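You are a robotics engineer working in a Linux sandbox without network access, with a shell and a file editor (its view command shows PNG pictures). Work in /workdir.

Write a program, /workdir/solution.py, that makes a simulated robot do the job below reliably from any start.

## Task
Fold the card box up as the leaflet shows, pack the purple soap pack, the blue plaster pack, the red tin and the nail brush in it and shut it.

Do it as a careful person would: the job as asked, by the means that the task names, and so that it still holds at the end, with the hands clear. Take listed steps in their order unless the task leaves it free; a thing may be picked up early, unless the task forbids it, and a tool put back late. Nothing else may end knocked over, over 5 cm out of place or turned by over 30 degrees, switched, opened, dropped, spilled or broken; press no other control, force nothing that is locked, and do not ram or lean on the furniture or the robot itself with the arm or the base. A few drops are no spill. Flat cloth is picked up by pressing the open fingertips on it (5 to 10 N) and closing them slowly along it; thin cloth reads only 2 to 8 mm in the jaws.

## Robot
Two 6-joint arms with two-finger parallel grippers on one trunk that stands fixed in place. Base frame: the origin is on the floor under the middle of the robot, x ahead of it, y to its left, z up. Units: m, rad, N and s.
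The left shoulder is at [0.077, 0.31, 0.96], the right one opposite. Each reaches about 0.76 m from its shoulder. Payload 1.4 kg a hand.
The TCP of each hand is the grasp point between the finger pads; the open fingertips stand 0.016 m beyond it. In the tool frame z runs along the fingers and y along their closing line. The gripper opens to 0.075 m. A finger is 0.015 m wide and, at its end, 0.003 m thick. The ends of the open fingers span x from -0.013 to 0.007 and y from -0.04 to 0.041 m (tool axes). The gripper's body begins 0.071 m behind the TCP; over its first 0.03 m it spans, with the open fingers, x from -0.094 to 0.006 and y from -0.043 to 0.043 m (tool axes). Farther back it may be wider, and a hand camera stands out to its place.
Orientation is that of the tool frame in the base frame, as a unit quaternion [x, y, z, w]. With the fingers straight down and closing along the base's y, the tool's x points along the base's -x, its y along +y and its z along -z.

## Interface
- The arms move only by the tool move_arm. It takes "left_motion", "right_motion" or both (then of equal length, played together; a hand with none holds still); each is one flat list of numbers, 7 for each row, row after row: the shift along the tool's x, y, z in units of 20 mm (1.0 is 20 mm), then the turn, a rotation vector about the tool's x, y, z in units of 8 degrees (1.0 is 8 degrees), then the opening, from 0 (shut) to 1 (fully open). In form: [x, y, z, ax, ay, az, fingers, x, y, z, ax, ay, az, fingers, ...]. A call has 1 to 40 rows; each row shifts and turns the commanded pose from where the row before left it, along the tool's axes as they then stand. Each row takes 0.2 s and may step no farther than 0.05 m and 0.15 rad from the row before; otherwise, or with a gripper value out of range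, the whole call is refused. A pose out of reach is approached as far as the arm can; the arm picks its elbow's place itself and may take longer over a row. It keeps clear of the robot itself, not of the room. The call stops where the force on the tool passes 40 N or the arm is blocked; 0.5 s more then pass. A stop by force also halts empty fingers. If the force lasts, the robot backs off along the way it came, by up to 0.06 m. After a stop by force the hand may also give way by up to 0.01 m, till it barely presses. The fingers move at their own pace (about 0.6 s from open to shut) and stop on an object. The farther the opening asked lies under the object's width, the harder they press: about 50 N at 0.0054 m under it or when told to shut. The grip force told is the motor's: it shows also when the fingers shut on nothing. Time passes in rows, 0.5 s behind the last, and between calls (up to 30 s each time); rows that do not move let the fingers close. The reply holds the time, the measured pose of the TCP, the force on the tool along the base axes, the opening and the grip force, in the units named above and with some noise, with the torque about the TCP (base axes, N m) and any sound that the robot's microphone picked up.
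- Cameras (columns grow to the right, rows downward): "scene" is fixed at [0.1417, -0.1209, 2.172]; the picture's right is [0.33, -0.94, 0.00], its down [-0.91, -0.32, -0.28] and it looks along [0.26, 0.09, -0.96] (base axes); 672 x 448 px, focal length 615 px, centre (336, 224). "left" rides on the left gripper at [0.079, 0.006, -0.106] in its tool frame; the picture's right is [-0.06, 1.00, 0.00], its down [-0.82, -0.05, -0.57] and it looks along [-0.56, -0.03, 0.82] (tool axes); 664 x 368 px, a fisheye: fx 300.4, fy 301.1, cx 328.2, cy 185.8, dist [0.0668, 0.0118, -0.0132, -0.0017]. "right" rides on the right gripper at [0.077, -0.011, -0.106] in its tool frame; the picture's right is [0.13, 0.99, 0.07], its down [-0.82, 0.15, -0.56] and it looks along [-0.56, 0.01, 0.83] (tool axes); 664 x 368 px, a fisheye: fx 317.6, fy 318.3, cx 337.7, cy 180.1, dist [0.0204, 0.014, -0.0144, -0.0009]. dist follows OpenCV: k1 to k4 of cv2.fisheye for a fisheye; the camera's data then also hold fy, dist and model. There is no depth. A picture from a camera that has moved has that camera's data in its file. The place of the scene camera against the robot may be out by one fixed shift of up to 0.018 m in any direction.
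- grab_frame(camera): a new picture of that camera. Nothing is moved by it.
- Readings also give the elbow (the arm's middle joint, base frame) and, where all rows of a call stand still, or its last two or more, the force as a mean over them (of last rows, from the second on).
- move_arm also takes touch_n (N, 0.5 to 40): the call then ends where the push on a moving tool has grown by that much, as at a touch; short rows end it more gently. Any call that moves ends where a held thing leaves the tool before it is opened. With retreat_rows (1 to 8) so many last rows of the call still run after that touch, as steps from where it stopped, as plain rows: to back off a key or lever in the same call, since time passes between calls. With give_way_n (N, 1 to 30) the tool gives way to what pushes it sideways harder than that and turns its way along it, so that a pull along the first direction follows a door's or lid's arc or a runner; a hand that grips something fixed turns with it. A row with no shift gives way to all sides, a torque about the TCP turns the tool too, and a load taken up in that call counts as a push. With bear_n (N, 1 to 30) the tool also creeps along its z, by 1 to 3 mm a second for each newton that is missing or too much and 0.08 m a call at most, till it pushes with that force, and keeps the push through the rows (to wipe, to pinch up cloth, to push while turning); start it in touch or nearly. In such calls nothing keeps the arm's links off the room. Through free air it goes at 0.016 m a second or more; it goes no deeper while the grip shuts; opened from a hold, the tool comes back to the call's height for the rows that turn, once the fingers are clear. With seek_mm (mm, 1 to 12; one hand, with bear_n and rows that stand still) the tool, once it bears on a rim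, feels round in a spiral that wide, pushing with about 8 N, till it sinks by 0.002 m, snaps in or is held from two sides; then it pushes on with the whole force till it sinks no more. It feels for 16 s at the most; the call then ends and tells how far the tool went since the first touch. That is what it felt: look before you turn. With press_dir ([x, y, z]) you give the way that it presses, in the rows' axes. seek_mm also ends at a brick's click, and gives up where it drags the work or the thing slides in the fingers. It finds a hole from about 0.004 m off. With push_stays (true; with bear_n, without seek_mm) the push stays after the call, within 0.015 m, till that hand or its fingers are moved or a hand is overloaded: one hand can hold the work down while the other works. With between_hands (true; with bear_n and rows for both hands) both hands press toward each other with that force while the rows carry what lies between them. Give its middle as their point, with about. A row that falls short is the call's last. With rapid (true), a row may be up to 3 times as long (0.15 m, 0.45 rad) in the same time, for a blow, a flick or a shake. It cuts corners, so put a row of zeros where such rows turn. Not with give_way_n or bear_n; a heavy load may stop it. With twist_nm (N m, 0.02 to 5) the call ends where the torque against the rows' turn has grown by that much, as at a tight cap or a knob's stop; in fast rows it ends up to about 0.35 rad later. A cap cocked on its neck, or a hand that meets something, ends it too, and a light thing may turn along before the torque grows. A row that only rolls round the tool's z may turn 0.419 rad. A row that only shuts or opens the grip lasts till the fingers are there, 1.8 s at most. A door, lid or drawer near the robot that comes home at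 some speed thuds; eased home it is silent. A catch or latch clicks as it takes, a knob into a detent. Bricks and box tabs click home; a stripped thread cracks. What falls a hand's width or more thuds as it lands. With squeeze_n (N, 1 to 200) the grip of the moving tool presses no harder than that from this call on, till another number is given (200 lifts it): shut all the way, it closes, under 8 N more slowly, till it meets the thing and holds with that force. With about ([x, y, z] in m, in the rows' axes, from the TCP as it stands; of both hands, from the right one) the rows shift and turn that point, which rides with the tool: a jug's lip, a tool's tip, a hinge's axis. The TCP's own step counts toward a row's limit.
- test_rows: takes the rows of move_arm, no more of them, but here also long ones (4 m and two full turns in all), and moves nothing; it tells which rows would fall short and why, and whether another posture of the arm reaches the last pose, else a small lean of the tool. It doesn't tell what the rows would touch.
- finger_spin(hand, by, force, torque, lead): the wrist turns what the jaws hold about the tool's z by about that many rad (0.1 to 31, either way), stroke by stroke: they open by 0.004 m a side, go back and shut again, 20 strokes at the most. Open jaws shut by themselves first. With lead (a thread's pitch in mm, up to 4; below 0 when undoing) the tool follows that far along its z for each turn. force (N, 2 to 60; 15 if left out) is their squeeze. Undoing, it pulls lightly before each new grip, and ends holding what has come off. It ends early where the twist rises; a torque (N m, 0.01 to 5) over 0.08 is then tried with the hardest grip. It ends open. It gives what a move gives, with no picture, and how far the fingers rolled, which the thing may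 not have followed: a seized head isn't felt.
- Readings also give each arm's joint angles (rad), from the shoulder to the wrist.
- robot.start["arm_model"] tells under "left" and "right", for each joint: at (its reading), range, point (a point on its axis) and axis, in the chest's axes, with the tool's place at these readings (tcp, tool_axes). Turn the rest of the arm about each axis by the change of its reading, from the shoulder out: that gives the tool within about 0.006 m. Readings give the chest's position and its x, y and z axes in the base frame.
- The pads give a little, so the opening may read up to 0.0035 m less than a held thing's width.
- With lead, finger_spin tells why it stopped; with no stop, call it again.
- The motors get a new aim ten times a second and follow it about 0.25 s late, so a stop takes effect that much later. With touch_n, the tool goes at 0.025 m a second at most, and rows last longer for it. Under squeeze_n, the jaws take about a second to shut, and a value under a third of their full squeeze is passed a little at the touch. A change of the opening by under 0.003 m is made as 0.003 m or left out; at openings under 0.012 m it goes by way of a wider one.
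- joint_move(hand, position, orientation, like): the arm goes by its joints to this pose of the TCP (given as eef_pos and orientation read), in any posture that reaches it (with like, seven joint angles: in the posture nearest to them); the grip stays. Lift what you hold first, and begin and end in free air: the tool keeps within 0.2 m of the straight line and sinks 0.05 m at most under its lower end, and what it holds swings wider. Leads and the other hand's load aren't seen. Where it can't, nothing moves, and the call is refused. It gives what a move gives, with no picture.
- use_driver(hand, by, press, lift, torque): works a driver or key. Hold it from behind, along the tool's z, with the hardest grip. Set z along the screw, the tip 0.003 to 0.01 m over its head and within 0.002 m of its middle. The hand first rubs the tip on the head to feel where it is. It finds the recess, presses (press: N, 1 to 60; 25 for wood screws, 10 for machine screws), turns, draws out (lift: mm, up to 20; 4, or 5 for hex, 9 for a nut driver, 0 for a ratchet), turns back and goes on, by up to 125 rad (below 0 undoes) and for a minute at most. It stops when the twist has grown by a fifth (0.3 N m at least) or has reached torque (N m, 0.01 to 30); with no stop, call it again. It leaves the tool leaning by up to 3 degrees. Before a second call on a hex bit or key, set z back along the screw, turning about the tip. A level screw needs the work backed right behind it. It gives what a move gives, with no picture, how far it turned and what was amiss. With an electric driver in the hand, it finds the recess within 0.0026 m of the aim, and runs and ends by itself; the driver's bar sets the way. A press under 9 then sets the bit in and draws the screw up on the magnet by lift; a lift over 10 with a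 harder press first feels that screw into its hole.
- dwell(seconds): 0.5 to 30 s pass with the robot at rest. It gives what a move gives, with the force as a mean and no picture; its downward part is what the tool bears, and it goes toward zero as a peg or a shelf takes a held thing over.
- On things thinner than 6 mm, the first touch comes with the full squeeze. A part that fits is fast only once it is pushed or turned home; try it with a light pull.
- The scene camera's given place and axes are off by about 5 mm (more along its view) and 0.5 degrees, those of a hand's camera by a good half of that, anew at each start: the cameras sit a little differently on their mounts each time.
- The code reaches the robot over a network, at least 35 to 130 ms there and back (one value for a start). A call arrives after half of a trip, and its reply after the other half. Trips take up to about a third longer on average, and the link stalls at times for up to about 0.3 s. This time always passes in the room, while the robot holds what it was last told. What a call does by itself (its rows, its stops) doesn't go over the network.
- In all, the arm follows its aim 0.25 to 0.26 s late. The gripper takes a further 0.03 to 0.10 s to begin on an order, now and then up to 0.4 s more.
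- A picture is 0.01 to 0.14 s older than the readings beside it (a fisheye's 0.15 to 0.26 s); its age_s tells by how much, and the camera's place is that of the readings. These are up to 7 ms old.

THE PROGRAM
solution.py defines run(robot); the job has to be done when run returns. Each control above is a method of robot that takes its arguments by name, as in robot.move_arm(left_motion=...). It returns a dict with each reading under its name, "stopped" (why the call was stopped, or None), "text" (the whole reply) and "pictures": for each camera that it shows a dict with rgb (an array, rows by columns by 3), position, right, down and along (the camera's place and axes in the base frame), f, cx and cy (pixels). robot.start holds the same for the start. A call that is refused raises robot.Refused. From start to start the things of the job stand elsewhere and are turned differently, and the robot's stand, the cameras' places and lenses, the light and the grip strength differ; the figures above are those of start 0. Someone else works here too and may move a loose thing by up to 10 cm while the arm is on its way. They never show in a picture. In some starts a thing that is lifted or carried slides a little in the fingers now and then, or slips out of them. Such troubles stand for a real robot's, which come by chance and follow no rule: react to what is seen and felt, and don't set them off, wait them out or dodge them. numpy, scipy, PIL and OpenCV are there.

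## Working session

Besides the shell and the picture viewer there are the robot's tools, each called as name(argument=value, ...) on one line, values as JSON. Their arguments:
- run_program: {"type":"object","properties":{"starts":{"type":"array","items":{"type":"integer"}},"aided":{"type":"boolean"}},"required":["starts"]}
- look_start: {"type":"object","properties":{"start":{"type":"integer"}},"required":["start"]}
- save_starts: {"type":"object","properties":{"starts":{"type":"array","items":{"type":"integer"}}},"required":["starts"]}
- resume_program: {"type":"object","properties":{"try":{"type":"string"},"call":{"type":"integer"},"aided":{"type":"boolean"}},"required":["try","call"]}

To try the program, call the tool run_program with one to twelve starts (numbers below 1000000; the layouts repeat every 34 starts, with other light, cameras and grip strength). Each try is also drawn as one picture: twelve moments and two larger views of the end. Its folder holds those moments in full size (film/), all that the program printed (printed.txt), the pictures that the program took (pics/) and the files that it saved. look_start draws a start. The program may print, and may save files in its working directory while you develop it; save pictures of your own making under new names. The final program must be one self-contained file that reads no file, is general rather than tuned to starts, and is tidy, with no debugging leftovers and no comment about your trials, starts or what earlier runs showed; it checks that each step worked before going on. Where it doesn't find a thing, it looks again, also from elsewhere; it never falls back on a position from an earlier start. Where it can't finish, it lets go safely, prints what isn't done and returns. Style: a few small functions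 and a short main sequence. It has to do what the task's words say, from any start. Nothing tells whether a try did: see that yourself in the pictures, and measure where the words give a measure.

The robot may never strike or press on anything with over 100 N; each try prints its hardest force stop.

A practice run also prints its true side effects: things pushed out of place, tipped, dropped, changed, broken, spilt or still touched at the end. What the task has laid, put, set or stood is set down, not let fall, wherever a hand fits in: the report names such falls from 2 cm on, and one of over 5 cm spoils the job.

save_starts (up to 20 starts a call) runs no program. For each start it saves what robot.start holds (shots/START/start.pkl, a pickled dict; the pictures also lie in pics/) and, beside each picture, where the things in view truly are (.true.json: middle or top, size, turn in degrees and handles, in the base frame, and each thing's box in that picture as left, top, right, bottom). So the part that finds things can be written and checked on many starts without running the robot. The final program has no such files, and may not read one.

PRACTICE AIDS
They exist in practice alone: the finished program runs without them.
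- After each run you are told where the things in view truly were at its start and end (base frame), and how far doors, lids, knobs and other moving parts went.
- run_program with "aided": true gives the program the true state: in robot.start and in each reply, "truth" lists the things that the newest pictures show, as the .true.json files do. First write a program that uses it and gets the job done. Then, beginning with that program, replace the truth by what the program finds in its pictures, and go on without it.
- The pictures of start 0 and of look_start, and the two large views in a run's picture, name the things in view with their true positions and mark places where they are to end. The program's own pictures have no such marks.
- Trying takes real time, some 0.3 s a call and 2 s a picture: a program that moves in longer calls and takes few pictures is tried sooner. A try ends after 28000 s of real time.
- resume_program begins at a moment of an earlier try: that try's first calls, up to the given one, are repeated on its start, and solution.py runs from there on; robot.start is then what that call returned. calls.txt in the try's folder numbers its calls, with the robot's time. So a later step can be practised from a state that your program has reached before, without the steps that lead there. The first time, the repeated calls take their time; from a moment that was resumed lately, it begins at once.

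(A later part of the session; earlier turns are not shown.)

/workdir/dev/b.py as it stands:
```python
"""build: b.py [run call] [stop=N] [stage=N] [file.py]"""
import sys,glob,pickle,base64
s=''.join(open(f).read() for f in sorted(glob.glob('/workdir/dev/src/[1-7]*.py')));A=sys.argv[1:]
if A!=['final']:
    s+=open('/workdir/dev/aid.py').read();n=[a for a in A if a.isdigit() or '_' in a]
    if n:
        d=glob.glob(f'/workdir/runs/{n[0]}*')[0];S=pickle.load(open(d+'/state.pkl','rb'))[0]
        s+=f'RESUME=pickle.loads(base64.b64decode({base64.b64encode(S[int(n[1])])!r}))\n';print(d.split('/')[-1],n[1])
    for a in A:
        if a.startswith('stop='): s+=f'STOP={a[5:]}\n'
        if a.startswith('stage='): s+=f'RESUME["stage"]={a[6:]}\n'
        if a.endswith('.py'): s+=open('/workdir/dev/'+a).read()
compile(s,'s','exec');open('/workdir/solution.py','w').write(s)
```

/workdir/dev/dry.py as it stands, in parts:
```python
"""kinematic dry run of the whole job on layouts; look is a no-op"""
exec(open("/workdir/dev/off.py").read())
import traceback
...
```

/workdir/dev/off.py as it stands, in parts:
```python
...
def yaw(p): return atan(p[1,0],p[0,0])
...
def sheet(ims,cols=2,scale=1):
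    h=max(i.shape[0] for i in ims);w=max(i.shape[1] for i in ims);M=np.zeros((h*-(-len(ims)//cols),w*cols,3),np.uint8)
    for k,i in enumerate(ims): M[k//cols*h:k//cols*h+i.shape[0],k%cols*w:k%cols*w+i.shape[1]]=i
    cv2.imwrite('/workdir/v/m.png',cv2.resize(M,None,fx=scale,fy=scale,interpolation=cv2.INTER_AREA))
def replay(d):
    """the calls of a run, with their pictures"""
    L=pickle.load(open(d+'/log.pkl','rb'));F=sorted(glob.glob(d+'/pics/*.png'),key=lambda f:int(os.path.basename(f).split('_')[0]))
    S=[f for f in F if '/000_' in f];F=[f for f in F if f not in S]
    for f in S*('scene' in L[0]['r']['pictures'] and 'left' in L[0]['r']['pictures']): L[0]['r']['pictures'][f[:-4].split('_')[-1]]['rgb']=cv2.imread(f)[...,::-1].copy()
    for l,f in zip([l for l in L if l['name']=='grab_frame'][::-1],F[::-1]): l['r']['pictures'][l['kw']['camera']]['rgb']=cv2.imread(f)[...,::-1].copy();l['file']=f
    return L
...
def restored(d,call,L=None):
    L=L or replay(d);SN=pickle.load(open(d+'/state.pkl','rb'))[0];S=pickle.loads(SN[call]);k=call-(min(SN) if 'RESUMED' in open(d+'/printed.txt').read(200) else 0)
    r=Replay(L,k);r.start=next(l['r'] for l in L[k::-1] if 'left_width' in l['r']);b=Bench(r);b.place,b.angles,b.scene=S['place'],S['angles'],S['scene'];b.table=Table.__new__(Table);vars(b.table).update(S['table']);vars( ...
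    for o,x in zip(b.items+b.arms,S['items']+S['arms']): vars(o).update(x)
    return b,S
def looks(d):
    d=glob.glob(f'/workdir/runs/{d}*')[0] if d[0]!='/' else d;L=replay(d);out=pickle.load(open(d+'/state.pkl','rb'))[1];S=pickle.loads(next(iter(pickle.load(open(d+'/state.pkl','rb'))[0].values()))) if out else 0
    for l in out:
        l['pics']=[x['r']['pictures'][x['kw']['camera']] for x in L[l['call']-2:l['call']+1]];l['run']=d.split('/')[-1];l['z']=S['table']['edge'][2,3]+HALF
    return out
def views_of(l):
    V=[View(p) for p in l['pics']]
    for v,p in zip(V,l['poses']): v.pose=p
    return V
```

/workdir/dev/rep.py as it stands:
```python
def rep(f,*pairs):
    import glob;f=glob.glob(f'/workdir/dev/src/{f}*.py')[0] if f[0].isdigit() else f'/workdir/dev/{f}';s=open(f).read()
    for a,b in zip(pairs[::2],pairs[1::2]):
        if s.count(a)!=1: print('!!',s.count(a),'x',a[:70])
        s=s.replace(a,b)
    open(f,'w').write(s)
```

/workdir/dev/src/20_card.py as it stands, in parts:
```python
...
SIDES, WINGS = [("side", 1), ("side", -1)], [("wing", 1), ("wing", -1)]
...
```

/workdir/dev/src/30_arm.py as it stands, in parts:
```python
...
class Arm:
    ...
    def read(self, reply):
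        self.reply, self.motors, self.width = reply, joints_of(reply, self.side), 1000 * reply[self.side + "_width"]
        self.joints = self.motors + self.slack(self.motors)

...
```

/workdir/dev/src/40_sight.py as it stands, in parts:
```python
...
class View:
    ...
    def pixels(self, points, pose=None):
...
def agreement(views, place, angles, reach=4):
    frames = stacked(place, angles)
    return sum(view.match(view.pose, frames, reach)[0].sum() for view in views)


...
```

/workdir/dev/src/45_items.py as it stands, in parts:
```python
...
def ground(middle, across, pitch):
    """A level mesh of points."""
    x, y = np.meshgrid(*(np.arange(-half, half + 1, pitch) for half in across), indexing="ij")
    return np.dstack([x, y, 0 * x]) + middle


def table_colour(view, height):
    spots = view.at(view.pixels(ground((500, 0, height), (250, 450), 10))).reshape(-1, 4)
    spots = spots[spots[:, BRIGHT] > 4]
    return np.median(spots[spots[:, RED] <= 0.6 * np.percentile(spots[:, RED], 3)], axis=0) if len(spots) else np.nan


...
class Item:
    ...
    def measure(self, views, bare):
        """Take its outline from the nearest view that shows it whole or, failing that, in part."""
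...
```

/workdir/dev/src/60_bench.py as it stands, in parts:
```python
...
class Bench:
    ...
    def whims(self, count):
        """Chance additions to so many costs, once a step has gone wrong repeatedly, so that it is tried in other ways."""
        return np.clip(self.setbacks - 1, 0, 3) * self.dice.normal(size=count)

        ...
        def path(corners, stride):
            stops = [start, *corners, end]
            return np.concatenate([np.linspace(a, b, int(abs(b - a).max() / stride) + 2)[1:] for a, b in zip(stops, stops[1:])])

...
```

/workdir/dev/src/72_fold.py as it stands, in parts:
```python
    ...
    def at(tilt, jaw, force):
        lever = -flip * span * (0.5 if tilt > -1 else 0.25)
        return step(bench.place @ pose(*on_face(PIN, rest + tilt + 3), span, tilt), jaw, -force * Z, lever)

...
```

```bash
cd /workdir/dev && grep -n "table_colour" src/*.py aid.py dry.py | cut -c1-170; cat > /tmp/ed.py <<'E'
import sys; sys.path.insert(0,'/workdir/dev')
from rep import rep
rep('45','''def table_colour(view, height):
    spots = view.at(view.pixels(ground((500, 0, height), (250, 450), 10))).reshape(-1, 4)
''','''def table_colour(view, spot):
    """The table's colour in this view, from a stretch of it that takes in this spot."""
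    middle = 500, spot[1] - np.clip(spot[1], -330, 330), spot[2]
    spots = view.at(view.pixels(ground(middle, (250, 450), 10))).reshape(-1, 4)
''',
'table_colour(view, points[0, 0, 2])','table_colour(view, points.mean((0, 1)))',
'table_colour(view, self.place[2, 3])','table_colour(view, self.place[:3, 3])')
rep('47','table_colour(view, height)','table_colour(view, height * Z)')
rep('75','+ 2 * cramped - score, axis=None)','+ 2 * cramped + bench.whims(len(lean)) - score, axis=None)')
E
./py /tmp/ed.py; cat > /tmp/s434.py <<'E'
exec(open('/workdir/dev/off.py').read())
d='/workdir/runs/111_start434';L=replay(d)
b,S=restored(d,683,L)
LK=looks(d);l=[x for x in LK if x['call']==701][0];V=views_of(l)
b2,_=restored(d,708,L);b.place,b.angles=b2.place,b2.angles
it=b.items[0];print(it.measure(V[:1],b.bare),it.place[:3,3],yaw(it.place),it.size)
E
./py /tmp/s434.py; ./py b.py 111_start434 683
```

```text
src/45_items.py:21:def table_colour(view, height):
src/45_items.py:29:    return np.moveaxis(view.at(view.pixels(points)) - table_colour(view, points[0, 0, 2]), -1, 0)[:3]
src/45_items.py:98:        table = table_colour(view, self.place[2, 3])
src/47_table.py:19:            alike = length((inside - table_colour(view, height))[..., :2]) < 0.2
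True [ 336.  -554.3  746.5] 83.0 [69.5 47.2]
111_start434 683
```

```bash
cd /workdir/dev && ./py fin.py 111; sed -n '/STAGE 14/,/STAGE 15/p' ../runs/111_start438/printed.txt | cut -c1-190 | head -70
```

```text
STAGE 14 lock_front in t1162 #494 box=400,-54/-7 fr=34 ri=50 in=2 s+=82 e++=93 e+-=86 s-=86 w-=44 e-+=90 e--=84
 chose roll_front r 20 -1 sc14 pin 0,30,2 0s
 look #499  moved 1,0/0 z736.3 err 3,-1/-0.3 e--=78(84) 0s
  press #500  |l -3,29,11 e-3,-1,-3 F0,1,3 w2.0
  press #501  |l -2,27,5 e-2,-3,4 F0,-1,-10 w1.7
  travel #502 box=400,-55/-7 |r -3,-201,92 e-3,-2,-3 F0,1,0 w49.6
 look #506  moved 0,-1/-0 z737.5 err 2,-1/-0.5 e--=78(84) 1s
  roll_front #507  |r -5,-179,44 e-5,0,-2 F1,2,-1 w49.6
  roll_front #508 fr=35 |r -5,-145,42 e-5,-1,-4 F1,2,-2 w55.8
  roll_front #509 fr=69 ri=56 s-=85 e--=86 |r -4,-99,53 e-4,-4,-7 F1,4,-2 w55.4
  roll_front #510 fr=78 ri=66 in=3 e+-=87 s-=84 e--=88 |r -2,-79,54 e-2,-3,-5 F1,4,-5 w55.8
  roll_front #511 fr=86 ri=82 in=9 s+=87 e+-=100 s-=87 e--=95 |r -1,-69,40 e-1,4,5 F1,2,-9 w55.8
  insist #512 fr=83 ri=89 s+=88 e+-=97 s-=88 e--=92 |r -1,-72,37 e-1,1,2 F1,1,-8 w55.8
   >> #513 stopped in row 5 (right hand): the held thing left the tool; the commanded pose is now the measured one
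  roll_front #514 fr=82 ri=72 in=52 s+=90 e+-=89 s-=90 e--=89 |l -1,27,5 e-1,-4,5 F0,-2,-12 w1.7
  roll_front #515 box=400,-56/-7 fr=81 ri=69 in=54 |r 0,-71,32 e0,-1,1 F1,2,-10 w38.4
  roll_front #515  |r 0,-71,32 e0,-1,1 F1,2,-10 w38.4
   >> #516 stopped in row 4 (right hand): the held thing left the tool; the commanded pose is now the measured one
  roll_front #517 fr=86 ri=73 in=67 |l -1,27,5 e-1,-4,5 F0,-2,-12 w1.7
   >> #518 stopped in row 3 (right hand): the held thing left the tool; the commanded pose is now the measured one
  roll_front #519 ri=75 in=68 s+=89 |l -1,27,5 e-1,-4,5 F0,-2,-13 w1.7
  roll_front #520 ri=76 in=66 s-=89 |r 0,-72,27 e0,1,0 F0,-1,-3 w29.9
  roll_front #520  |r 0,-72,27 e0,1,0 F0,-1,-3 w29.9
  roll_front #520  |r 0,-72,27 e0,1,0 F0,-1,-3 w29.9
  roll_front #521 fr=88 ri=86 in=69 e+-=90 e--=90 |r -1,-73,24 e-1,1,0 F0,0,-1 w22.8
  roll_front #522 in=68 |r -2,-71,25 e-1,2,0 F0,2,0 w22.8
  lock_front #523 fr=89 ri=92 in=70 |r 1,-71,13 e1,1,7 F1,2,-7 w23.1
  insist #524  |r 1,-71,12 e1,1,6 F1,2,-9 w23.5
  insist #525  |r 2,-71,12 e2,1,6 F1,2,-10 w23.5
  insist #526  |r 1,-71,11 e1,1,5 F1,2,-11 w23.5
  lock_front #527 fr=90 ri=72 in=108 s+=88 s-=88 |r 1,-79,10 e1,0,6 F1,1,-8 w8.8
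   >> #530 left hand out of reach, approached as far as the arm can: row 14 (row 14: the arm would meet the other arm; short by 0.01 m and 0.105 rad)
lock the front wall: the left hand fell short
   >> #531 left hand out of reach, approached as far as the arm can: row 1 (row 1: the arm would meet the other arm; short by 0.015 m and 0.07 rad)
  withdraw #532  |l 53,-18,154 e-1,-1,0 F0,2,2 w22.1
   >> #533 the right forearm leant on something, up to 10 N
  withdraw #533 box=405,-55/-7t1 ba=-1 |l 46,30,225 e-2,-3,11 F0,2,2 w75.1
  withdraw #534 box=405,-56/-7 ri=73 in=106 ba=0 |r 5,-77,10 e1,-1,0 F0,0,1 w28.9
  withdraw #535  |r -17,-79,88 e1,-2,-3 F-1,0,2 w75.1
 look #543  moved 4,-1/-0 z737.8 fr~90 ri~86 in~111 s+~90 e++~92 e+-~83 s-~87 w-~44 e-+~87 e--~85 err 1,-1/-0.2 ri=86(73) e+-=83(90) e--=85(90) 3s
STAGE 14 lock_front in t1246 #543 box=405,-56/-7 fr=90 ri=73 in=106 s+=88 e++=93 e+-=90 s-=88 w-=44 e-+=90 e--=90
 chose straddle_front r 0 -1 sc6 pin -59,-88,54 0s
 look #548  moved 2,1/0 z737.2 err 3,-1/-0.4 ri=85(73) in=112(106) e+-=83(90) e--=85(90) 1s
  straddle_front #549  |r -1,-73,6 e-1,-1,-1 F0,0,1 w43.9
  lock_front #550  |r -2,-71,3 e-2,1,-3 F1,2,-1 w23.8
  lock_front #551 box=405,-51/-7 ri=75 s+=89 s-=89 |r -2,-73,2 e-2,5,-2 F1,-1,0 w8.5
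  travel #553 box=405,-52/-7 |l -66,-40,98 e0,2,-2 F0,-1,1 w2.0
 look #557  moved -1,4/0 z737.3 err 1,-1/-0.1 ri=82(75) in=97(106) 1s
  press #558  |l -59,-86,65 e1,2,-1 F0,-1,1 w2.0
  press #559 box=406,-53/-7 |l -58,-88,58 e1,0,3 F0,-1,-4 w1.7
  seat_tabs #560 box=406,-54/-7 |l -58,-88,58 e1,0,4 F0,-1,-9 w1.4
   >> #561 heard: click, click
  grip #561 ri=81 in=99 ba=-1 |r 0,-81,2 e-1,2,-2 F0,0,-1 w12.6
  seat_tabs #562 ba=0 |l -67,-44,97 e-2,-1,-3 F0,2,0 w2.0
  release #564  |r 0,-81,2 e0,2,-2 F0,0,-1 w12.6
  release #565 box=406,-52/-7 in=98 |r -1,-84,76 e-2,-1,-3 F0,0,2 w75.1
 look #570  moved 1,0/-0 z738.0 in~97 s+~90 s-~90 e+-~90 e--~90 err 1,-1/-0.2  0s
STAGE 15 tip_over ba t1308 #570 box=406,-52/-7 fr=90 ri=81 in=98 s+=89 e++=93 e+-=90 s-=89 w-=44 e-+=90 e--=90
```

View /workdir/v/m.png

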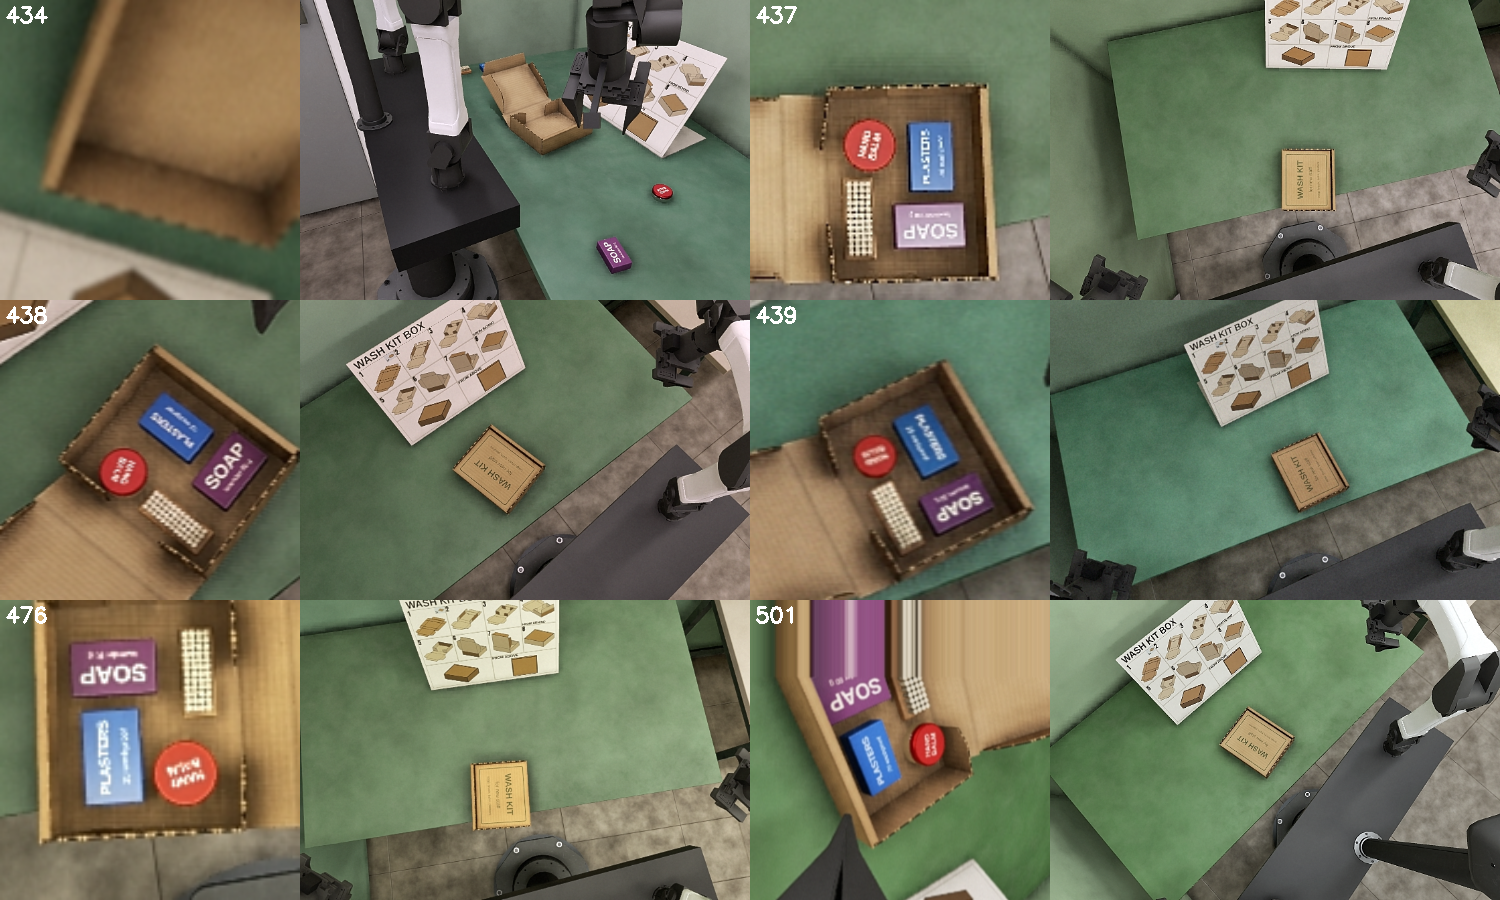

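resume_program(try="111_start434", call=683, aided=true)

```text
start 434: the program ran to its end; ended at 1963 s after 133 calls; force stops 0; side effects: none; picture: runs/112_start434/film.png
truly, at the start (base frame, m): card box middle [0.392, -0.119, 0.74], turned -19.0 degrees; purple soap pack middle [0.319, -0.548, 0.749], turned 81.0 degrees; card box inside top [0.392, -0.118, 0.741], turned -19.0 degrees; blue plaster pack middle [0.297, 0.234, 0.749], turned 53.0 degrees; red tin middle [0.539, -0.453, 0.748], turned 179.0 degrees; nail brush middle [0.436, 0.275, 0.75], turned 92.0 degrees; card box wall top middle [0.348, -0.248, 0.74], turned to -0.0 degrees (shut 90.0, open 0.0); card box front wall middle [0.357, -0.221, 0.74], turned to -0.0 degrees (shut 90.0, open 0.0); card box left back ear middle [0.311, 0.021, 0.74], turned to 0.0 degrees (shut 90.0, open 0.0); card box inner wall middle [0.338, -0.275, 0.74], turned to -0.0 degrees (shut 90.0, open 0.0); card box left front ear middle [0.242, -0.182, 0.74], turned to -0.0 degrees (shut 90.0, open 0.0); card box left lid wing middle [0.355, 0.118, 0.74], turned to 0.0 degrees (shut 90.0, open 0.0); card box left side middle [0.276, -0.08, 0.74], turned to 0.0 degrees (shut 90.0, open 0.0); card box right front ear middle [0.472, -0.261, 0.74], turned to -0.0 degrees (shut 90.0, open 0.0); card box back wall middle [0.427, -0.018, 0.74], turned to -0.0 degrees (shut 90.0, open 0.0); card box lid middle [0.46, 0.078, 0.74], turned to 0.0 degrees (shut 90.0, open 0.0)
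truly, at the end (base frame, m): card box wall top middle [0.444, -0.165, 0.792], turned to 80.4 degrees (shut 90.0, open 0.0); card box front wall middle [0.444, -0.168, 0.766], turned to 89.5 degrees (shut 90.0, open 0.0); card box left side middle [0.338, -0.1, 0.766], turned to 90.6 degrees (shut 90.0, open 0.0)
truly, parts that move: card box wall top turns from 90 (shut) to 0 (open) degrees: -0 at the start, -0 to 99.9 on the way, 80.4 at the end; card box front wall turns from 90 (shut) to 0 (open) degrees: -0 at the start, -0 to 90 on the way, 89.5 at the end; card box left back ear turns from 90 (shut) to 0 (open) degrees: 0 at the start, -27.9 to 151.5 on the way, 90.1 at the end; card box inner wall turns from 90 (shut) to 0 (open) degrees: -0 at the start, -0.1 to 116.7 on the way, 98.7 at the end; card box left front ear turns from 90 (shut) to 0 (open) degrees: -0 at the start, -27.9 to 138.1 on the way, 89.6 at the end; card box left lid wing turns from 90 (shut) to 0 (open) degrees: 0 at the start, 0 to 172 on the way, 103 at the end; card box left side turns from 90 (shut) to 0 (open) degrees: 0 at the start, 0 to 146.7 on the way, 90.6 at the end; card box right front ear turns from 90 (shut) to 0 (open) degrees: -0 at the start, -5.4 to 139.8 on the way, 89.6 at the end
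```

```bash
cd /workdir/dev && cat src/10_kin.py src/30_arm.py
```

```text
import re
from collections import namedtuple
from contextlib import contextmanager, suppress
from functools import partial
from itertools import product

import cv2
import numpy as np
from scipy.ndimage import binary_fill_holes, gaussian_filter
from scipy.optimize import least_squares
from scipy.spatial.distance import cdist
from scipy.spatial.transform import Rotation


class Trouble(Exception):
    """A step went wrong."""


# ---------------------------------------------------------------- poses (mm, degrees; single or stacked)

X, Y, Z = np.eye(3)
DOWN = np.diag([-1.0, 1.0, -1.0, 1.0])


def sin(degrees):
    return np.sin(np.radians(degrees))


def cos(degrees):
    return np.cos(np.radians(degrees))


def atan(y, x):
    return np.degrees(np.arctan2(y, x))


def length(v):
    return np.linalg.norm(v, axis=-1)


def unit(v):
    return v / (length(v)[..., None] + 1e-12)


def shift(x=0.0, y=0.0, z=0.0):
    out = np.tile(np.eye(4), np.broadcast(x, y, z).shape + (1, 1))
    out[..., 0, 3], out[..., 1, 3], out[..., 2, 3] = x, y, z
    return out


def turn(axis, degrees):
    cross, angle = np.zeros((4, 4)), np.asarray(degrees, float)[..., None, None]
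    cross[[2, 0, 1], [1, 2, 0]] = axis
    cross = cross - cross.T
    return np.eye(4) + sin(angle) * cross + (1 - cos(angle)) * (cross @ cross)


def turn_of(frame):
    return Rotation.from_matrix(frame[:3, :3]).as_rotvec(degrees=True)


def nudge(move, twist):
    return shift(*move) @ turn(unit(twist), length(twist))


def inverse(frame):
    return np.linalg.inv(frame)


def carry(frame, points):
    """Points given in a frame, in that frame's parent."""
    points = np.asarray(points, float)
    origin = frame[..., :3, 3] if points.ndim == 1 else frame[..., None, :3, 3]
    return points @ np.swapaxes(frame[..., :3, :3], -1, -2) + origin


def blend(a, b, share):
    step = inverse(a) @ b
    return a @ nudge(share * step[:3, 3], share * turn_of(step))


def between(a, b, count=5):
    return np.array([blend(a, b, share) for share in np.linspace(0, 1, count)])


# ---------------------------------------------------------------- arm geometry

SIDE = {"left": 1, "right": -1}
LINKS = [((0, 0, 0), Z), ((20, 0, 0), Y), ((0, 0, 264), Y), ((245, 0, 60), Y), ((0, 0, -74), X), ((0, 0, 0), Z)]
LOW = np.array([-148.0, -88, -88, -178, -88, -118])
HIGH = np.array([148.0, 118, 85, -1, 88, 118])
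TIP = shift(z=16)  # the fingertips' frame in the tool frame
FLANGE = shift(-44, 0, -166.3) @ DOWN @ TIP
LENS = (82, 0, -124)  # about where the hand's camera is
JAW = 75.0
BULK = np.array(  # the arm as balls (link, centre, radius); the last three are the fingers
    [(6, x, y, -100, 15) for x in (-82, -44, -6) for y in (-32, 32)]
    + [(6, -44, 0, -135, 31), (6, 45, 0, -131, 12), (6, 88, 0, -133, 24), (6, -50, 0, -65, 12)]
    + [(4, 0, 0, -5, 34), (3, 69, 0, -76, 36), (3, 52, 0, -38, 32), (3, 5, 0, 0, 50), (2, 0, 0, 0, 46), (2, 40, 0, 55, 53)]
    + [(2, x, 0, 60, 39) for x in (200, 150, 100)] + [(2, 24, y, 46, 39) for y in (-43, 43)] + [(1, 0, 0, z, 42) for z in (200, 140)]
    + [(6, -18, 0, -65, 26), (6, -15, 0, -38, 18), (6, -6, 0, -18, 12)],
    float,
)
RADIUS = BULK[:, 4]


def joints_of(reply, side):
    q, s = np.degrees(reply[side + "_joint angles"]), SIDE[side]
    return np.array([-s * q[0], q[1], q[3] - 90, q[4] - 90, s * (q[5] - 90), s * q[6]])


def tip_of(reply, side):
    twist = Rotation.from_quat(reply[side + "_orientation"]).as_rotvec(degrees=True)
    return nudge(1000 * np.array(reply[side + "_eef_pos"]), twist) @ TIP


def shoulder(side):
    return np.array([60.0, 300 * SIDE[side], 960])


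def link_frames(side, joints):
    """The frames of the six joints and, last, of the fingertips."""
    frame, out = shift(*shoulder(side)), []
    for k, (offset, axis) in enumerate(LINKS):
        frame = frame @ shift(*offset) @ turn(axis, joints[..., k])
        out.append(frame)
    return out + [frame @ FLANGE]


def ball_centres(side, joints):
    frames = link_frames(side, joints)
    return np.stack([carry(frames[int(ball[0])], ball[1:4]) for ball in BULK], axis=-2)


def ball_gap(these, those):
    """The least gap from each of these sets of an arm's balls to any of those."""
    gaps = cdist(these.reshape(-1, 3), those.reshape(-1, 3)) - np.resize(RADIUS, those.size // 3)
    return (gaps.min(-1).reshape(these.shape[:-1]) - RADIUS[:these.shape[-2]]).min(-1)


def solve_joints(side, tips):
    """Joint angles for fingertip poses; the arm is stretched toward those out of reach."""
    flange = tips @ inverse(FLANGE)
    x, y, z = np.moveaxis(flange[..., :3, 3] - shoulder(side), -1, 0)
    m = turn(Z, -atan(y, x)) @ flange
    pitch = atan(m[..., 0, 2], m[..., 2, 2])
    out, up = np.hypot(x, y) - 20 + 74 * sin(pitch), z + 74 * cos(pitch)
    span, upper, fore = np.hypot(out, up), 264, np.hypot(245, 60)
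    bend = np.degrees(np.arccos(np.clip((span**2 - upper**2 - fore**2) / (2 * upper * fore), -1, 1)))
    lift = atan(out, up) - atan(fore * sin(bend), upper + fore * cos(bend))
    elbow = bend - atan(245, 60)
    sway, roll = -atan(m[..., 1, 2], length(m[..., 1, :2])), atan(m[..., 1, 0], m[..., 1, 1])
    return np.stack([atan(y, x), lift, elbow, pitch - lift - elbow, sway, roll], axis=-1)


# ---------------------------------------------------------------- moving an arm

STIFFNESS = np.radians([80, 80, 80, 10, 10, 10])  # N m a degree
FRICTION = np.array([0.2, 0.18, 0.77, 0.63, 0.63, 0.5])  # degrees that a joint trails its aim
PLAY = np.array([0.17, 0.07, 0.04, 0.04, 0.05, 0.05])  # degrees that a link trails its motor
FLEX = np.array([0.05, 0.05, 0.05, 0.37, 0.37, 0.37])  # degrees a N m
SAG = np.array([0, 1.4, 0.8, 3.7, 5.7, 0])  # degrees for each metre that a joint holds the hand out


def step(tip, jaw, force=(0, 0, 0), lever=0.0, at=None):
    """A point of a path; the force is exerted at that point, or that far from the middle along the closing line."""
    return tip, jaw, np.r_[force, np.cross(lever * tip[:3, 1] if at is None else at - tip[:3, 3], force) / 1000]


class Arm:
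    """One arm. Its soft joints are aimed ahead by their friction and by the load that is wanted."""

    def __init__(self, robot, side):
        self.robot, self.side, self.other, self.adrift, self.clicks = robot, side, None, True, 0
        self.zero, self.base, self.mount = np.zeros(6), np.eye(4), np.eye(4)  # errors of the readings, the stand and the camera's place
        self.restart(robot.start)
        self.jaw = self.width

    def correct(self, errors):
        self.zero, self.mount = errors[:6], nudge(errors[12:15], errors[15:])
        self.base = nudge(shoulder(self.side) + errors[6:9], errors[9:12]) @ shift(*-shoulder(self.side))

    def read(self, reply):
        self.reply, self.motors, self.width = reply, joints_of(reply, self.side), 1000 * reply[self.side + "_width"]
        self.joints = self.motors + self.slack(self.motors)

    def restart(self, reply):
        self.lead, self.load = np.zeros(6), np.zeros(6)
        self.read(reply)
        self.aim, self.goal = tip_of(reply, self.side), self.joints

    def tip(self, joints):
        return self.base @ link_frames(self.side, joints + self.zero)[-1]

    @property
    def pose(self):
        return self.tip(self.joints)

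    @property
    def target(self):
        return self.tip(self.goal)

    @property
    def lag(self):
        return (self.pose - self.target)[:3, 3]

    def camera(self, view):
        return self.tip(view.joints) @ view.mount @ self.mount

    def solve(self, tips):
        joints = solve_joints(self.side, inverse(self.base) @ tips) - self.zero
        elbow = (joints[..., 2] + 64) / 2
        distrust = 3 * max(abs(self.zero[3]) - 2, 0)  # an arm with large errors is stretched far only as a last resort
        elbow = np.maximum(elbow - distrust, np.minimum(elbow, 1 + elbow / 15))
        return joints, np.minimum(np.minimum(joints - LOW, HIGH - joints).min(-1), elbow)

    def balls(self, joints):
        return carry(self.base, ball_centres(self.side, joints + self.zero))

    def apart(self, joints, others, count=None):
        """The room from each of these postures to the other arm in any of those: as the arms truly stand, and as the robot reckons."""
        true = ball_gap(self.balls(joints)[..., :count, :], self.other.balls(others))
        reckoned = ball_gap(ball_centres(self.side, joints)[..., :count, :], ball_centres(self.other.side, others))
        return np.minimum(true - 14, reckoned - 7)

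    def sees(self, joints, points):
        """The share of these points that the hand's camera has in sight past the fingers."""
        x, y, z = np.moveaxis(carry(inverse(self.tip(joints)), points) - LENS, -1, 0)
        return ((abs(atan(-x, z) - 26) < 17) & (atan(abs(y), np.hypot(x, z)) < 50)).mean(-1)

    def levers(self, joints, at=(0, 0, 0)):
        """The joints' torques for each unit of force and moment at this point of the hand."""
        *frames, tip = link_frames(self.side, joints)
        axes = np.stack([frame[..., :3, :3] @ axis for frame, (_, axis) in zip(frames, LINKS)], axis=-2)
        spans = np.stack([carry(tip, at) - frame[..., :3, 3] for frame in frames], axis=-2)
        return np.concatenate([np.cross(axes, spans) / 1000, axes], axis=-1)

    def slack(self, joints):
        """How far the links stand off their motors: by their weight, by the play in the gears and by the load."""
        sag = SAG * self.levers(joints, (-44, 0, -112))[:, 2]
        return -sag - PLAY * np.clip(self.lead / FRICTION, -1, 1) - FLEX * (self.levers(joints) @ self.load)

    def drag(self, joints):
        """The shoulder's friction grows with the weight that it holds out."""
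        frames = link_frames(self.side, joints)
        spans = [length((frames[k][:3, 3] - shoulder(self.side))[:2]) - 20 for k in (2, 3, 4, 6)]
        return FRICTION + np.eye(6)[1] * abs(np.dot(spans, (1.2, 0.48, 1.2, 0.34))) / 1000

    def aim_for(self, tip, load):
        joints = self.solve(tip)[0]
        drag = self.drag(joints)
        self.lead = np.clip(self.lead + 10 * (joints - self.goal), np.minimum(-drag, self.lead), np.maximum(drag, self.lead))
        self.goal, self.load = joints, load
        aim = joints - self.slack(joints) + self.lead + self.levers(joints) @ load / STIFFNESS
        return link_frames(self.side, np.clip(aim, LOW, HIGH))[-1]

    def note(self, reply):
        self.clicks += reply.get("heard", "").count("click")
        for arm in (self, self.other):
            (arm.restart if reply["stopped"] else arm.read)(reply)
            arm.adrift |= bool(reply["stopped"])
        if reply["stopped"]:
            raise Trouble(reply["stopped"])

    def regain(self):
        """Make the commanded pose known again, after a call that was cut short."""
        tool = self.aim @ inverse(TIP)
        self.note(self.robot.joint_move(hand=self.side, position=(tool[:3, 3] / 1000).tolist(),
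                                        orientation=Rotation.from_matrix(tool[:3, :3]).as_quat().tolist(),
                                        like=self.reply[self.side + "_joint angles"]))
        self.adrift = False

    def send(self, aims, **options):
        play({self: aims}, **options)

    def move(self, *path, **options):
        together({self: path}, **options)

    def grip(self, jaw, squeeze=200):
        self.send([(self.aim, jaw)] * 3, squeeze_n=squeeze)

    def release(self, back=40, jaw=30):
        if self.load.any():
            self.send([(self.aim, max(self.jaw, self.width + 1))])
        self.move(step(self.target, max(self.jaw, self.width)), step(self.target, jaw), step(self.target @ shift(z=-back), jaw), pace=8, squeeze_n=200)

    def lift(self, height=70):
        jaw = self.jaw or 30
        self.move(step(self.pose, jaw), step(shift(z=height) @ self.pose, jaw), pace=10)

    def insist(self, direction, within=2, tries=8):
        """Push harder in this direction till the fingertips get there."""
        for _ in range(tries):
            lack = -self.lag @ direction
            if lack < within:
                return
            self.move((self.target, self.jaw, self.load + np.r_[direction * min(0.2 * lack + 0.3, 1.5), 0, 0, 0]))

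    def push(self):
        """The force that the fingertips exert, from how far the joints trail."""
        weight = 1 / (self.drag(self.joints) * STIFFNESS)
        torque = (solve_joints(self.side, self.aim) - self.motors - self.lead) * STIFFNESS
        return np.linalg.lstsq(self.levers(self.joints)[:, :3] * weight[:, None], torque * weight, rcond=None)[0]

    def stance(self, points, lean=0, sway=0, roll=0):
        """Fingers down at these points, leaning back toward the shoulder and sideways, and rolled."""
        x, y, z = np.moveaxis(np.asarray(points, float), -1, 0)
        bearing = atan(y - shoulder(self.side)[1], x - shoulder(self.side)[0])
        return shift(x, y, z) @ turn(Z, bearing) @ turn(-Y, lean) @ turn(X, sway) @ turn(Z, roll) @ DOWN


def play(aims, **options):
    """Play equally long lists of (aim, jaw), one for each arm that moves, as rows."""
    rows, trail, first = {arm: [] for arm in aims}, {arm: [arm.aim] for arm in aims}, next(iter(aims))
    for point in zip(*aims.values()):
        ways = [TIP @ inverse(arm.aim) @ aim @ inverse(TIP) for arm, (aim, _) in zip(aims, point)]
        count = int(max(max(length(way[:3, 3]) / 45, length(turn_of(way)) / 8) for way in ways)) + 1
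        for arm, way, (aim, jaw) in zip(aims, ways, point):
            marks = between(np.eye(4), way, count + 1)
            for part in inverse(marks[:-1]) @ marks[1:]:
                rows[arm].append([*part[:3, 3] / 20, *turn_of(part) / 8, np.clip(jaw / JAW, 0, 1)])
            trail[arm] += list(arm.aim @ inverse(TIP) @ marks[1:] @ TIP)
            arm.aim, arm.jaw = aim, jaw
    for k in range(0, len(rows[first]), 40):
        reply = first.robot.move_arm(**{arm.side + "_motion": np.ravel(rows[arm][k:k + 40]).tolist() for arm in aims}, **options)
        if "left the tool" in (reply["stopped"] or ""):  # also said when card gives way in the jaws: go on
            for arm in (first, first.other):
                arm.aim, arm.adrift = tip_of(reply, arm.side), True
            near = np.argmin([length((aim - first.aim)[:3].ravel() * np.tile((50, 50, 50, 1), 3)) for aim, _ in aims[first]])
            if first.other not in aims and first.other.load.any():
                first.other.send([(first.other.aim_for(first.other.target, first.other.load), first.other.jaw)])
            return play({arm: rest[near:] for arm, rest in aims.items()}, **options)
        first.note(reply)
        if short := re.search(r"(\w+) hand out of reach.*?\(row (\d+).*?short by ([\d.]+) m", reply["text"]):
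            return cut_short(trail, short[1], k + int(short[2]), 1000 * float(short[3]), options)


def cut_short(trail, side, row, lack, options):
    """A call ended in this row, with one hand lacking that much. If the aims are nearly reached, that will do."""
    for arm, aims in trail.items():
        stride = length((aims[row] - aims[row - 1])[:3, 3])
        arm.aim = blend(aims[row], aims[row - 1], (arm.side == side) * lack / max(stride, lack, 1))
        arm.goal, arm.adrift = arm.joints, True
    if any(length((arm.aim - aims[-1])[:3, 3]) > 40 for arm, aims in trail.items()):
        raise Trouble(f"the {side} hand fell short")
    arm.note(arm.robot.move_arm(**{arm.side + "_motion": [0] * 6 + [min(arm.jaw / JAW, 1)] for arm in trail}, **options))


def together(paths, pace=25, **options):
    """The arms go through their steps in straight lines and in time with each other, pace mm a row."""
    fine = {arm: [(arm.target, arm.jaw, arm.load)] for arm in paths}
    for steps in zip(*paths.values()):
        count = 0
        for way, (tip, jaw, _) in zip(fine.values(), steps):
            gap = inverse(way[-1][0]) @ tip
            count = max(count, length(gap[:3, 3]) / pace, abs(jaw - way[-1][1]) / pace, length(turn_of(gap)) / min(6, pace))
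        for way, (tip, jaw, load) in zip(fine.values(), steps):
            tip0, jaw0, load0 = way[-1]
            way += [(blend(tip0, tip, k), jaw0 + k * (jaw - jaw0), load0 + k * (load - load0)) for k in np.linspace(0, 1, int(count) + 2)[1:]]
    for arm, way in fine.items():
        if arm.solve(np.array([tip for tip, _, _ in way[1:]]))[1].min() < -5.5:
            raise Trouble(f"out of the {arm.side} hand's reach")
    play({arm: [(arm.aim_for(tip, load), jaw) for tip, jaw, load in way[1:] + way[-1:]] for arm, way in fine.items()}, **options)
```

```bash
cd /workdir/dev && sed -n '/^def curl/,$p' src/72_fold.py; ./py sum.py 112
```

```text
def curl(bench, name):
    """Twist the inner wall, which stands out into the air, with the front wall nearly on the table."""
    rest, foot = bench.angles["front"], CREASE["front"][:3, 3]

    def course(most):
        stages = (rest, 0), (25, 45), (15, 85), (15, most), (20, springs_to(most)), (rest - 10, springs_to(most) + 5)
        return [{"front": low, name: angle} for low, angle in stages]

    grasp = Grasp(bench, ["inner"], 52, (-25, 0, 25), course, (108, 100), on=foot)
    grasp.lead(grasp.states[1:4], 1, foot)
    bench.wait(10)
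    grasp.lead(grasp.states[4:])
    bench.angles |= grasp.states[-1]
    grasp.drop("front", name)


def roll_front(bench):
    """One finger raises the front wall and rolls it over the ears, till the jaws are round both layers."""
    crease, (front, rim, inner) = CREASE["front"], (bench.angles[part] for part in ROLL)
    stages = [(front, rim, inner, -55, 0, 0), (70, rim, inner, -55, 0.7, 0.5), (86, rim, inner, -45, 0.8, 1.5), (82, 62, 45, -35, -0.5, 2.5),
              (80, 68, 57, None, -1, 4), (81, 72, 70, None, -1, 3), (84, 72, 83, None, 0, 0)]

    def stroke(slant, flip):
        pose = astride("front", 0, slant, flip)
        for *angles, tilt, inward, down in stages:
            face = inverse(crease) @ bench.frames(dict(zip(ROLL, angles)))["inner"]
            tip, width = carry(face, (33, 0, -HALF)), 55
            if tilt is None:
                span = 22 * ray(angles[0]) + HALF * X - tip
                width, tilt = length(span), min(atan(span[2], span[0]), angles[0] - 90)
            yield pose(tip[0], tip[2], width, tilt), width, crease[:3, :3] @ (-inward, 0, -down)

    def way(*option):
        tips = [point[0] for point in stroke(*option)]
        foot = astride("front", 0, *option)(-21, 7, 24, 0)
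        return tips + [foot] + [shift(*crease[:3, :3] @ (out, 0, up)) @ tips[0] for out, up in ((35, 0), (55, 50))]

    states = [dict(zip(ROLL, stage)) for stage in stages] + [LOCKED]
    plan = bench.choose(product((-20, 0, 20), (1, -1)), way, states, lambda slant, flip: abs(slant) / 5, on=TABS, spots=[(0, y) for y in (30, 45, 60)])
    bench.begin(plan, 50, partial(bench.press, force=-2 * Y - FIRM * Z))
    arm, inward = plan.arm, bench.place[:3, 1]
    arm.move(step(bench.place @ plan.way[-2], 50))
    for k, (tip, width, force) in enumerate(stroke(*plan.option)):
        arm.move(step(bench.place @ tip, width * (width > 12), bench.place[:3, :3] @ force, -plan.option[1] * width / 2), pace=5, squeeze_n=30)
        if arm.width < 1:
            raise Trouble("the fingers slid off the wall")
        if k > 2:
            arm.insist(inward, 3, 2)
            arm.insist(-inward, 3, 2)
    arm.move(step(arm.pose, 24, 2 * inward))
    return plan


def rim_presses():
    """Poses with the flat of a finger on top of the rolled wall."""
    styles = sorted(product((-40, -20, 0, 20, 40), (45, 55, 65), (-30, 0, 30), (1, -1)), key=lambda s: abs(s[0]) / 2 + abs(s[1] - 57) + abs(s[2]) / 3)
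    hands = np.array([turn(Z, 90 + toward) @ turn(Y, lean) @ turn(X, slant) @ shift(-4, 0, -12) @ turn(Z, 90 * flip) @ DOWN
                      for toward, lean, slant, flip in styles])
    return [shift(x, -76, 55) @ hands for x in (-50, 50, -62, 62, -74, 74)]


def straddle_front(bench):
    """Put the jaws round a front wall that stands rolled already."""

    def way(slant, flip):
        return [astride("front", 0, slant, flip)(-32, z, 44, 0) for z in (7, 90)]

    plan = bench.choose(product((-20, 0, 20), (1, -1)), way, [{}], lambda slant, flip: abs(slant) / 5, on=TABS, spots=rim_presses(), late=True, back=50)
    bench.begin(plan._replace(pin=None), 44)
    plan.arm.move(step(bench.place @ plan.way[0], 44), pace=10)
    return plan


def lock_front(bench, name):
    """Pinch the foot of the rolled wall together and seat its tabs. Where they drag on the bottom, pinch again lower down."""
    plan = (straddle_front if sum(bench.angles[part] for part in ROLL) > 240 else roll_front)(bench)
    arm, pose, jaw = plan.arm, astride("front", 0, *plan.option), 24
    bench.angles |= LOCKED
    for _ in range(5):
        arm.move(step(arm.target, jaw, arm.load[:3]), step(bench.place @ pose(3 - jaw, 6, jaw, 0), jaw, 2 * bench.place[:3, 1] - 4 * Z), pace=5)
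        arm.insist(-Z, tries=3)
        arm.move(step(arm.pose, jaw), step(bench.place @ pose(-8, 4, 10, 0), 0, -3 * Z), pace=3, squeeze_n=30)
        bench.wait(4)
        if arm.width < 11:
            break
        jaw = arm.width + 5
    seat_tabs(bench, arm)
    arm.release(75, JAW)
    bench.end(plan._replace(pin=None), name, *SIDES, *EARS[2:])


def seat_tabs(bench, holder):
    """The other hand presses on the rolled wall, while this one holds its foot, till the tabs click into the bottom."""
    arm = holder.other
    if arm.load.any():
        arm.lift()
    pin = bench.find_pin(arm, rim_presses(), [{}], bench.place, holder.joints, back=50)[1]
    bench.press(arm, pin, -4 * Z, 50)
    for force, jaw in ((9, 13), (13, 13), (13, 0), (17, 13), (17, 0), (21, 13), (21, 16)):
        if not bench.latched and arm.lag[2] > -15:
            arm.move(step(arm.target, 2, -force * Z, at=carry(arm.target, -12 * Z)))
            holder.grip(jaw, 30)
    arm.move(step(arm.pose, 2), step(shift(z=10) @ arm.pose, 2), step(bench.place @ bench.over(pin, 50), 2), pace=10)
    bench.park(arm)


def twist(bench, name, most):
    """Crease a panel of the raised lid by turning it in the jaws, while the other hand pins the bottom."""
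    states = [{name: angle} for angle in (*np.linspace(50, most, 4), springs_to(most) + 5)]
    stand_level(bench)
    grasp = Grasp(bench, [name], 22, (0, 25 * name[1]) if name in WINGS else (-30, 0, 30), lambda _: states, pinned=True,
                  arms=[bench.lid_arm()], spots=[(0, 0), (0, -20), (0, -40)])
    grasp.lead(states)
    bench.angles |= states[-1]
    grasp.drop(name)
== 112_start434
 21#685 22#718 23#738 24#758 25#777 !a part of the lid sticks out!
END t1963 #816 box=433,-87/8 fr=90 ri=80 in=99 ba=88 li=95 fl=85 s+=90 w+=103 e++=90 e+-=90 s-=91 w-=103 e-+=90 e--=90
```

```bash
cd /workdir/dev && sed -n '/^def press_lid/,$p' src/78_shut.py; cat > /tmp/cs.py <<'E'
exec(open('/workdir/dev/off.py').read())
d='/workdir/runs/112_start434'
l=looks(d)[-1];V=views_of(l);print(l.keys(),l['call'])
sheet([v.lens['rgb'][...,::-1] for v in V],3,0.9)
E
./py /tmp/cs.py; tail -8 ../runs/112_start434/printed.txt | cut -c1-200
```

```text
def press_lid(bench):
    """Press the lid down flush with the walls."""
    idle = bench.lid_arm()
    pin = bench.find_pin(idle.other, [(0, -45, 52)], [FLAT], bench.place)[1]
    bench.press(idle.other, pin, 0 * Z)
    ajar = bear_down(bench, idle.other)
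    bench.end(Plan(0, idle, None, None, pin), "lid")
    bench.angles["lid"] -= ajar


def check_shut(bench):
    """See that the lid's wings and flap have gone into the box."""
    parts = [*WINGS, "flap"]
    tucked = bench.angles | dict.fromkeys(parts, 90)
    faults = [tucked | {name: angle} for name, angle in product(parts, (-30, -20, -10, 0))]
    if max(tucked, *faults, key=partial(agreement, bench.views, bench.place)) is not tucked:
        raise Trouble("a part of the lid sticks out")
dict_keys(['call', 'no', 'poses', 'p0', 'a0', 'changed', 'p1', 'a1', 'T', 'tp', 'pics', 'run', 'z']) 133
  tuck_flap #806 li=87 fl=91 |r 1,-36,69 e1,10,-6 F0,1,1 w74.2 |l -3,57,59 e0,-3,-1 F0,0,1 w73.1
  tuck_flap #807 ba=88 li=95 fl=85 s+=90 |r 2,-37,55 e2,11,-5 F0,0,-2 w74.2 |l -3,57,59 e0,-3,-1 F0,0,1 w73.1
  tuck_flap #809  |r -3,-46,106 e-3,2,-4 F1,0,2 w74.2 |l -2,58,59 e1,-2,-1 F0,1,1 w73.1
  release #810  |l -5,99,101 e-1,-1,-3 F0,1,1 w73.1
 look #816  moved 1,-2/0 z748.5 li~90 err -1,-2/-0.0 li=90(95) e-+=83(90) 1s
The box is not shut: a part of the lid sticks out
END t1963 #816 box=433,-87/8 fr=90 ri=80 in=99 ba=88 li=95 fl=85 s+=90 w+=103 e++=90 e+-=90 s-=91 w-=103 e-+=90 e--=90
                                                                                                                                                                                                        
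```

View /workdir/v/m.png

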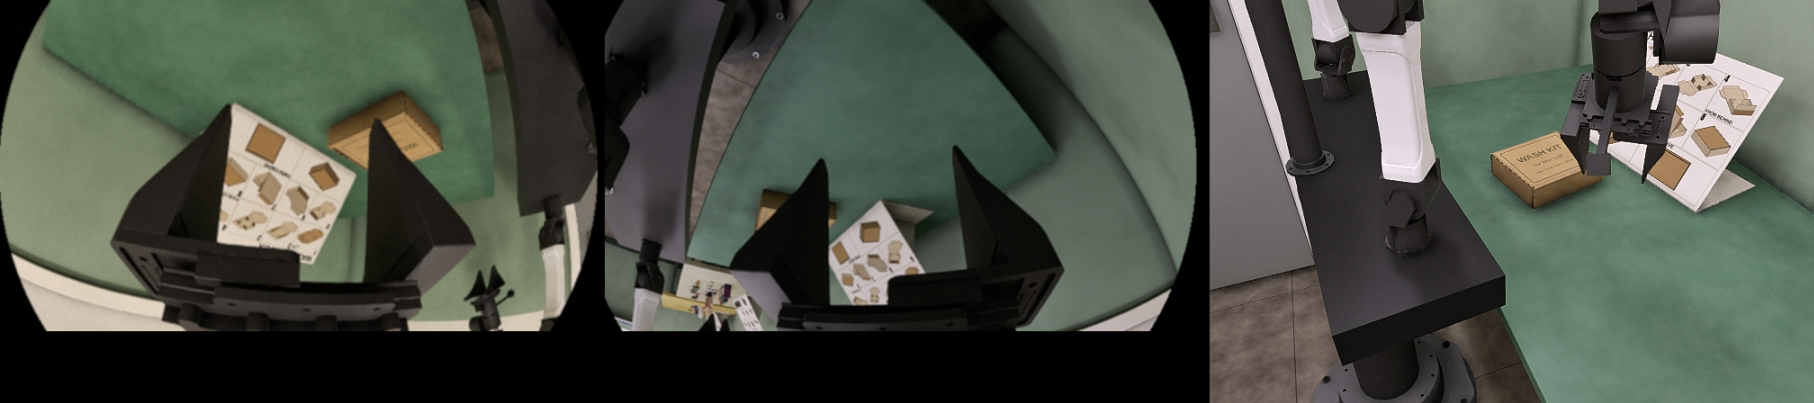

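```bash
cd /workdir/dev && cat > /tmp/cs.py <<'E'
exec(open('/workdir/dev/off.py').read())
R=[]
for d in sorted(glob.glob('/workdir/runs/0[89]*')+glob.glob('/workdir/runs/1*')):
    try: l=looks(d)[-1];V=views_of(l)
    except Exception as e: continue
    a=l['a1']
    if a['back']+a['lid']<170: continue
    parts=[*WINGS,'flap'];t=a|dict.fromkeys(parts,90);base=agreement(V,l['p1'],t)
    s=[(agreement(V,l['p1'],t|{n:g})-base,n,g) for n,g in product(parts,(-30,-20,-10,0))]
    m=max(s,key=lambda x:x[0]);R.append((round(m[0],1),d[14:],m[1:],round(base),[round(l['T'].get(n,-999)) if isinstance(l['T'],dict) else 0 for n in parts]))
R.sort(reverse=True);print(len(R))
for r in R[:10]: print(r)
E
timeout 560 ./py /tmp/cs.py
```

```text
36
(np.float64(28.1), '112_start434', ('flap', -30), 415, [103, 103, 85])
(np.float64(-28.4), '110_start442', (('wing', 1), -30), 260, [103, 103, 85])
(np.float64(-35.1), '095_start102', (('wing', 1), -30), 380, [103, 103, 85])
(np.float64(-46.4), '098_start153', (('wing', -1), -30), 183, [103, 96, 85])
(np.float64(-51.9), '092_start113', ('flap', -30), 70, [103, 103, 85])
(np.float64(-54.4), '099_start132', (('wing', -1), -30), 337, [103, 97, 85])
(np.float64(-56.3), '098_start121', (('wing', 1), 0), 395, [103, 93, 85])
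(np.float64(-57.9), '090_start103', (('wing', -1), -30), 355, [102, 103, 85])
(np.float64(-59.7), '097_start112', ('flap', -30), 482, [103, 103, 91])
(np.float64(-60.0), '098_start125', (('wing', 1), -30), 445, [103, 94, 85])
```

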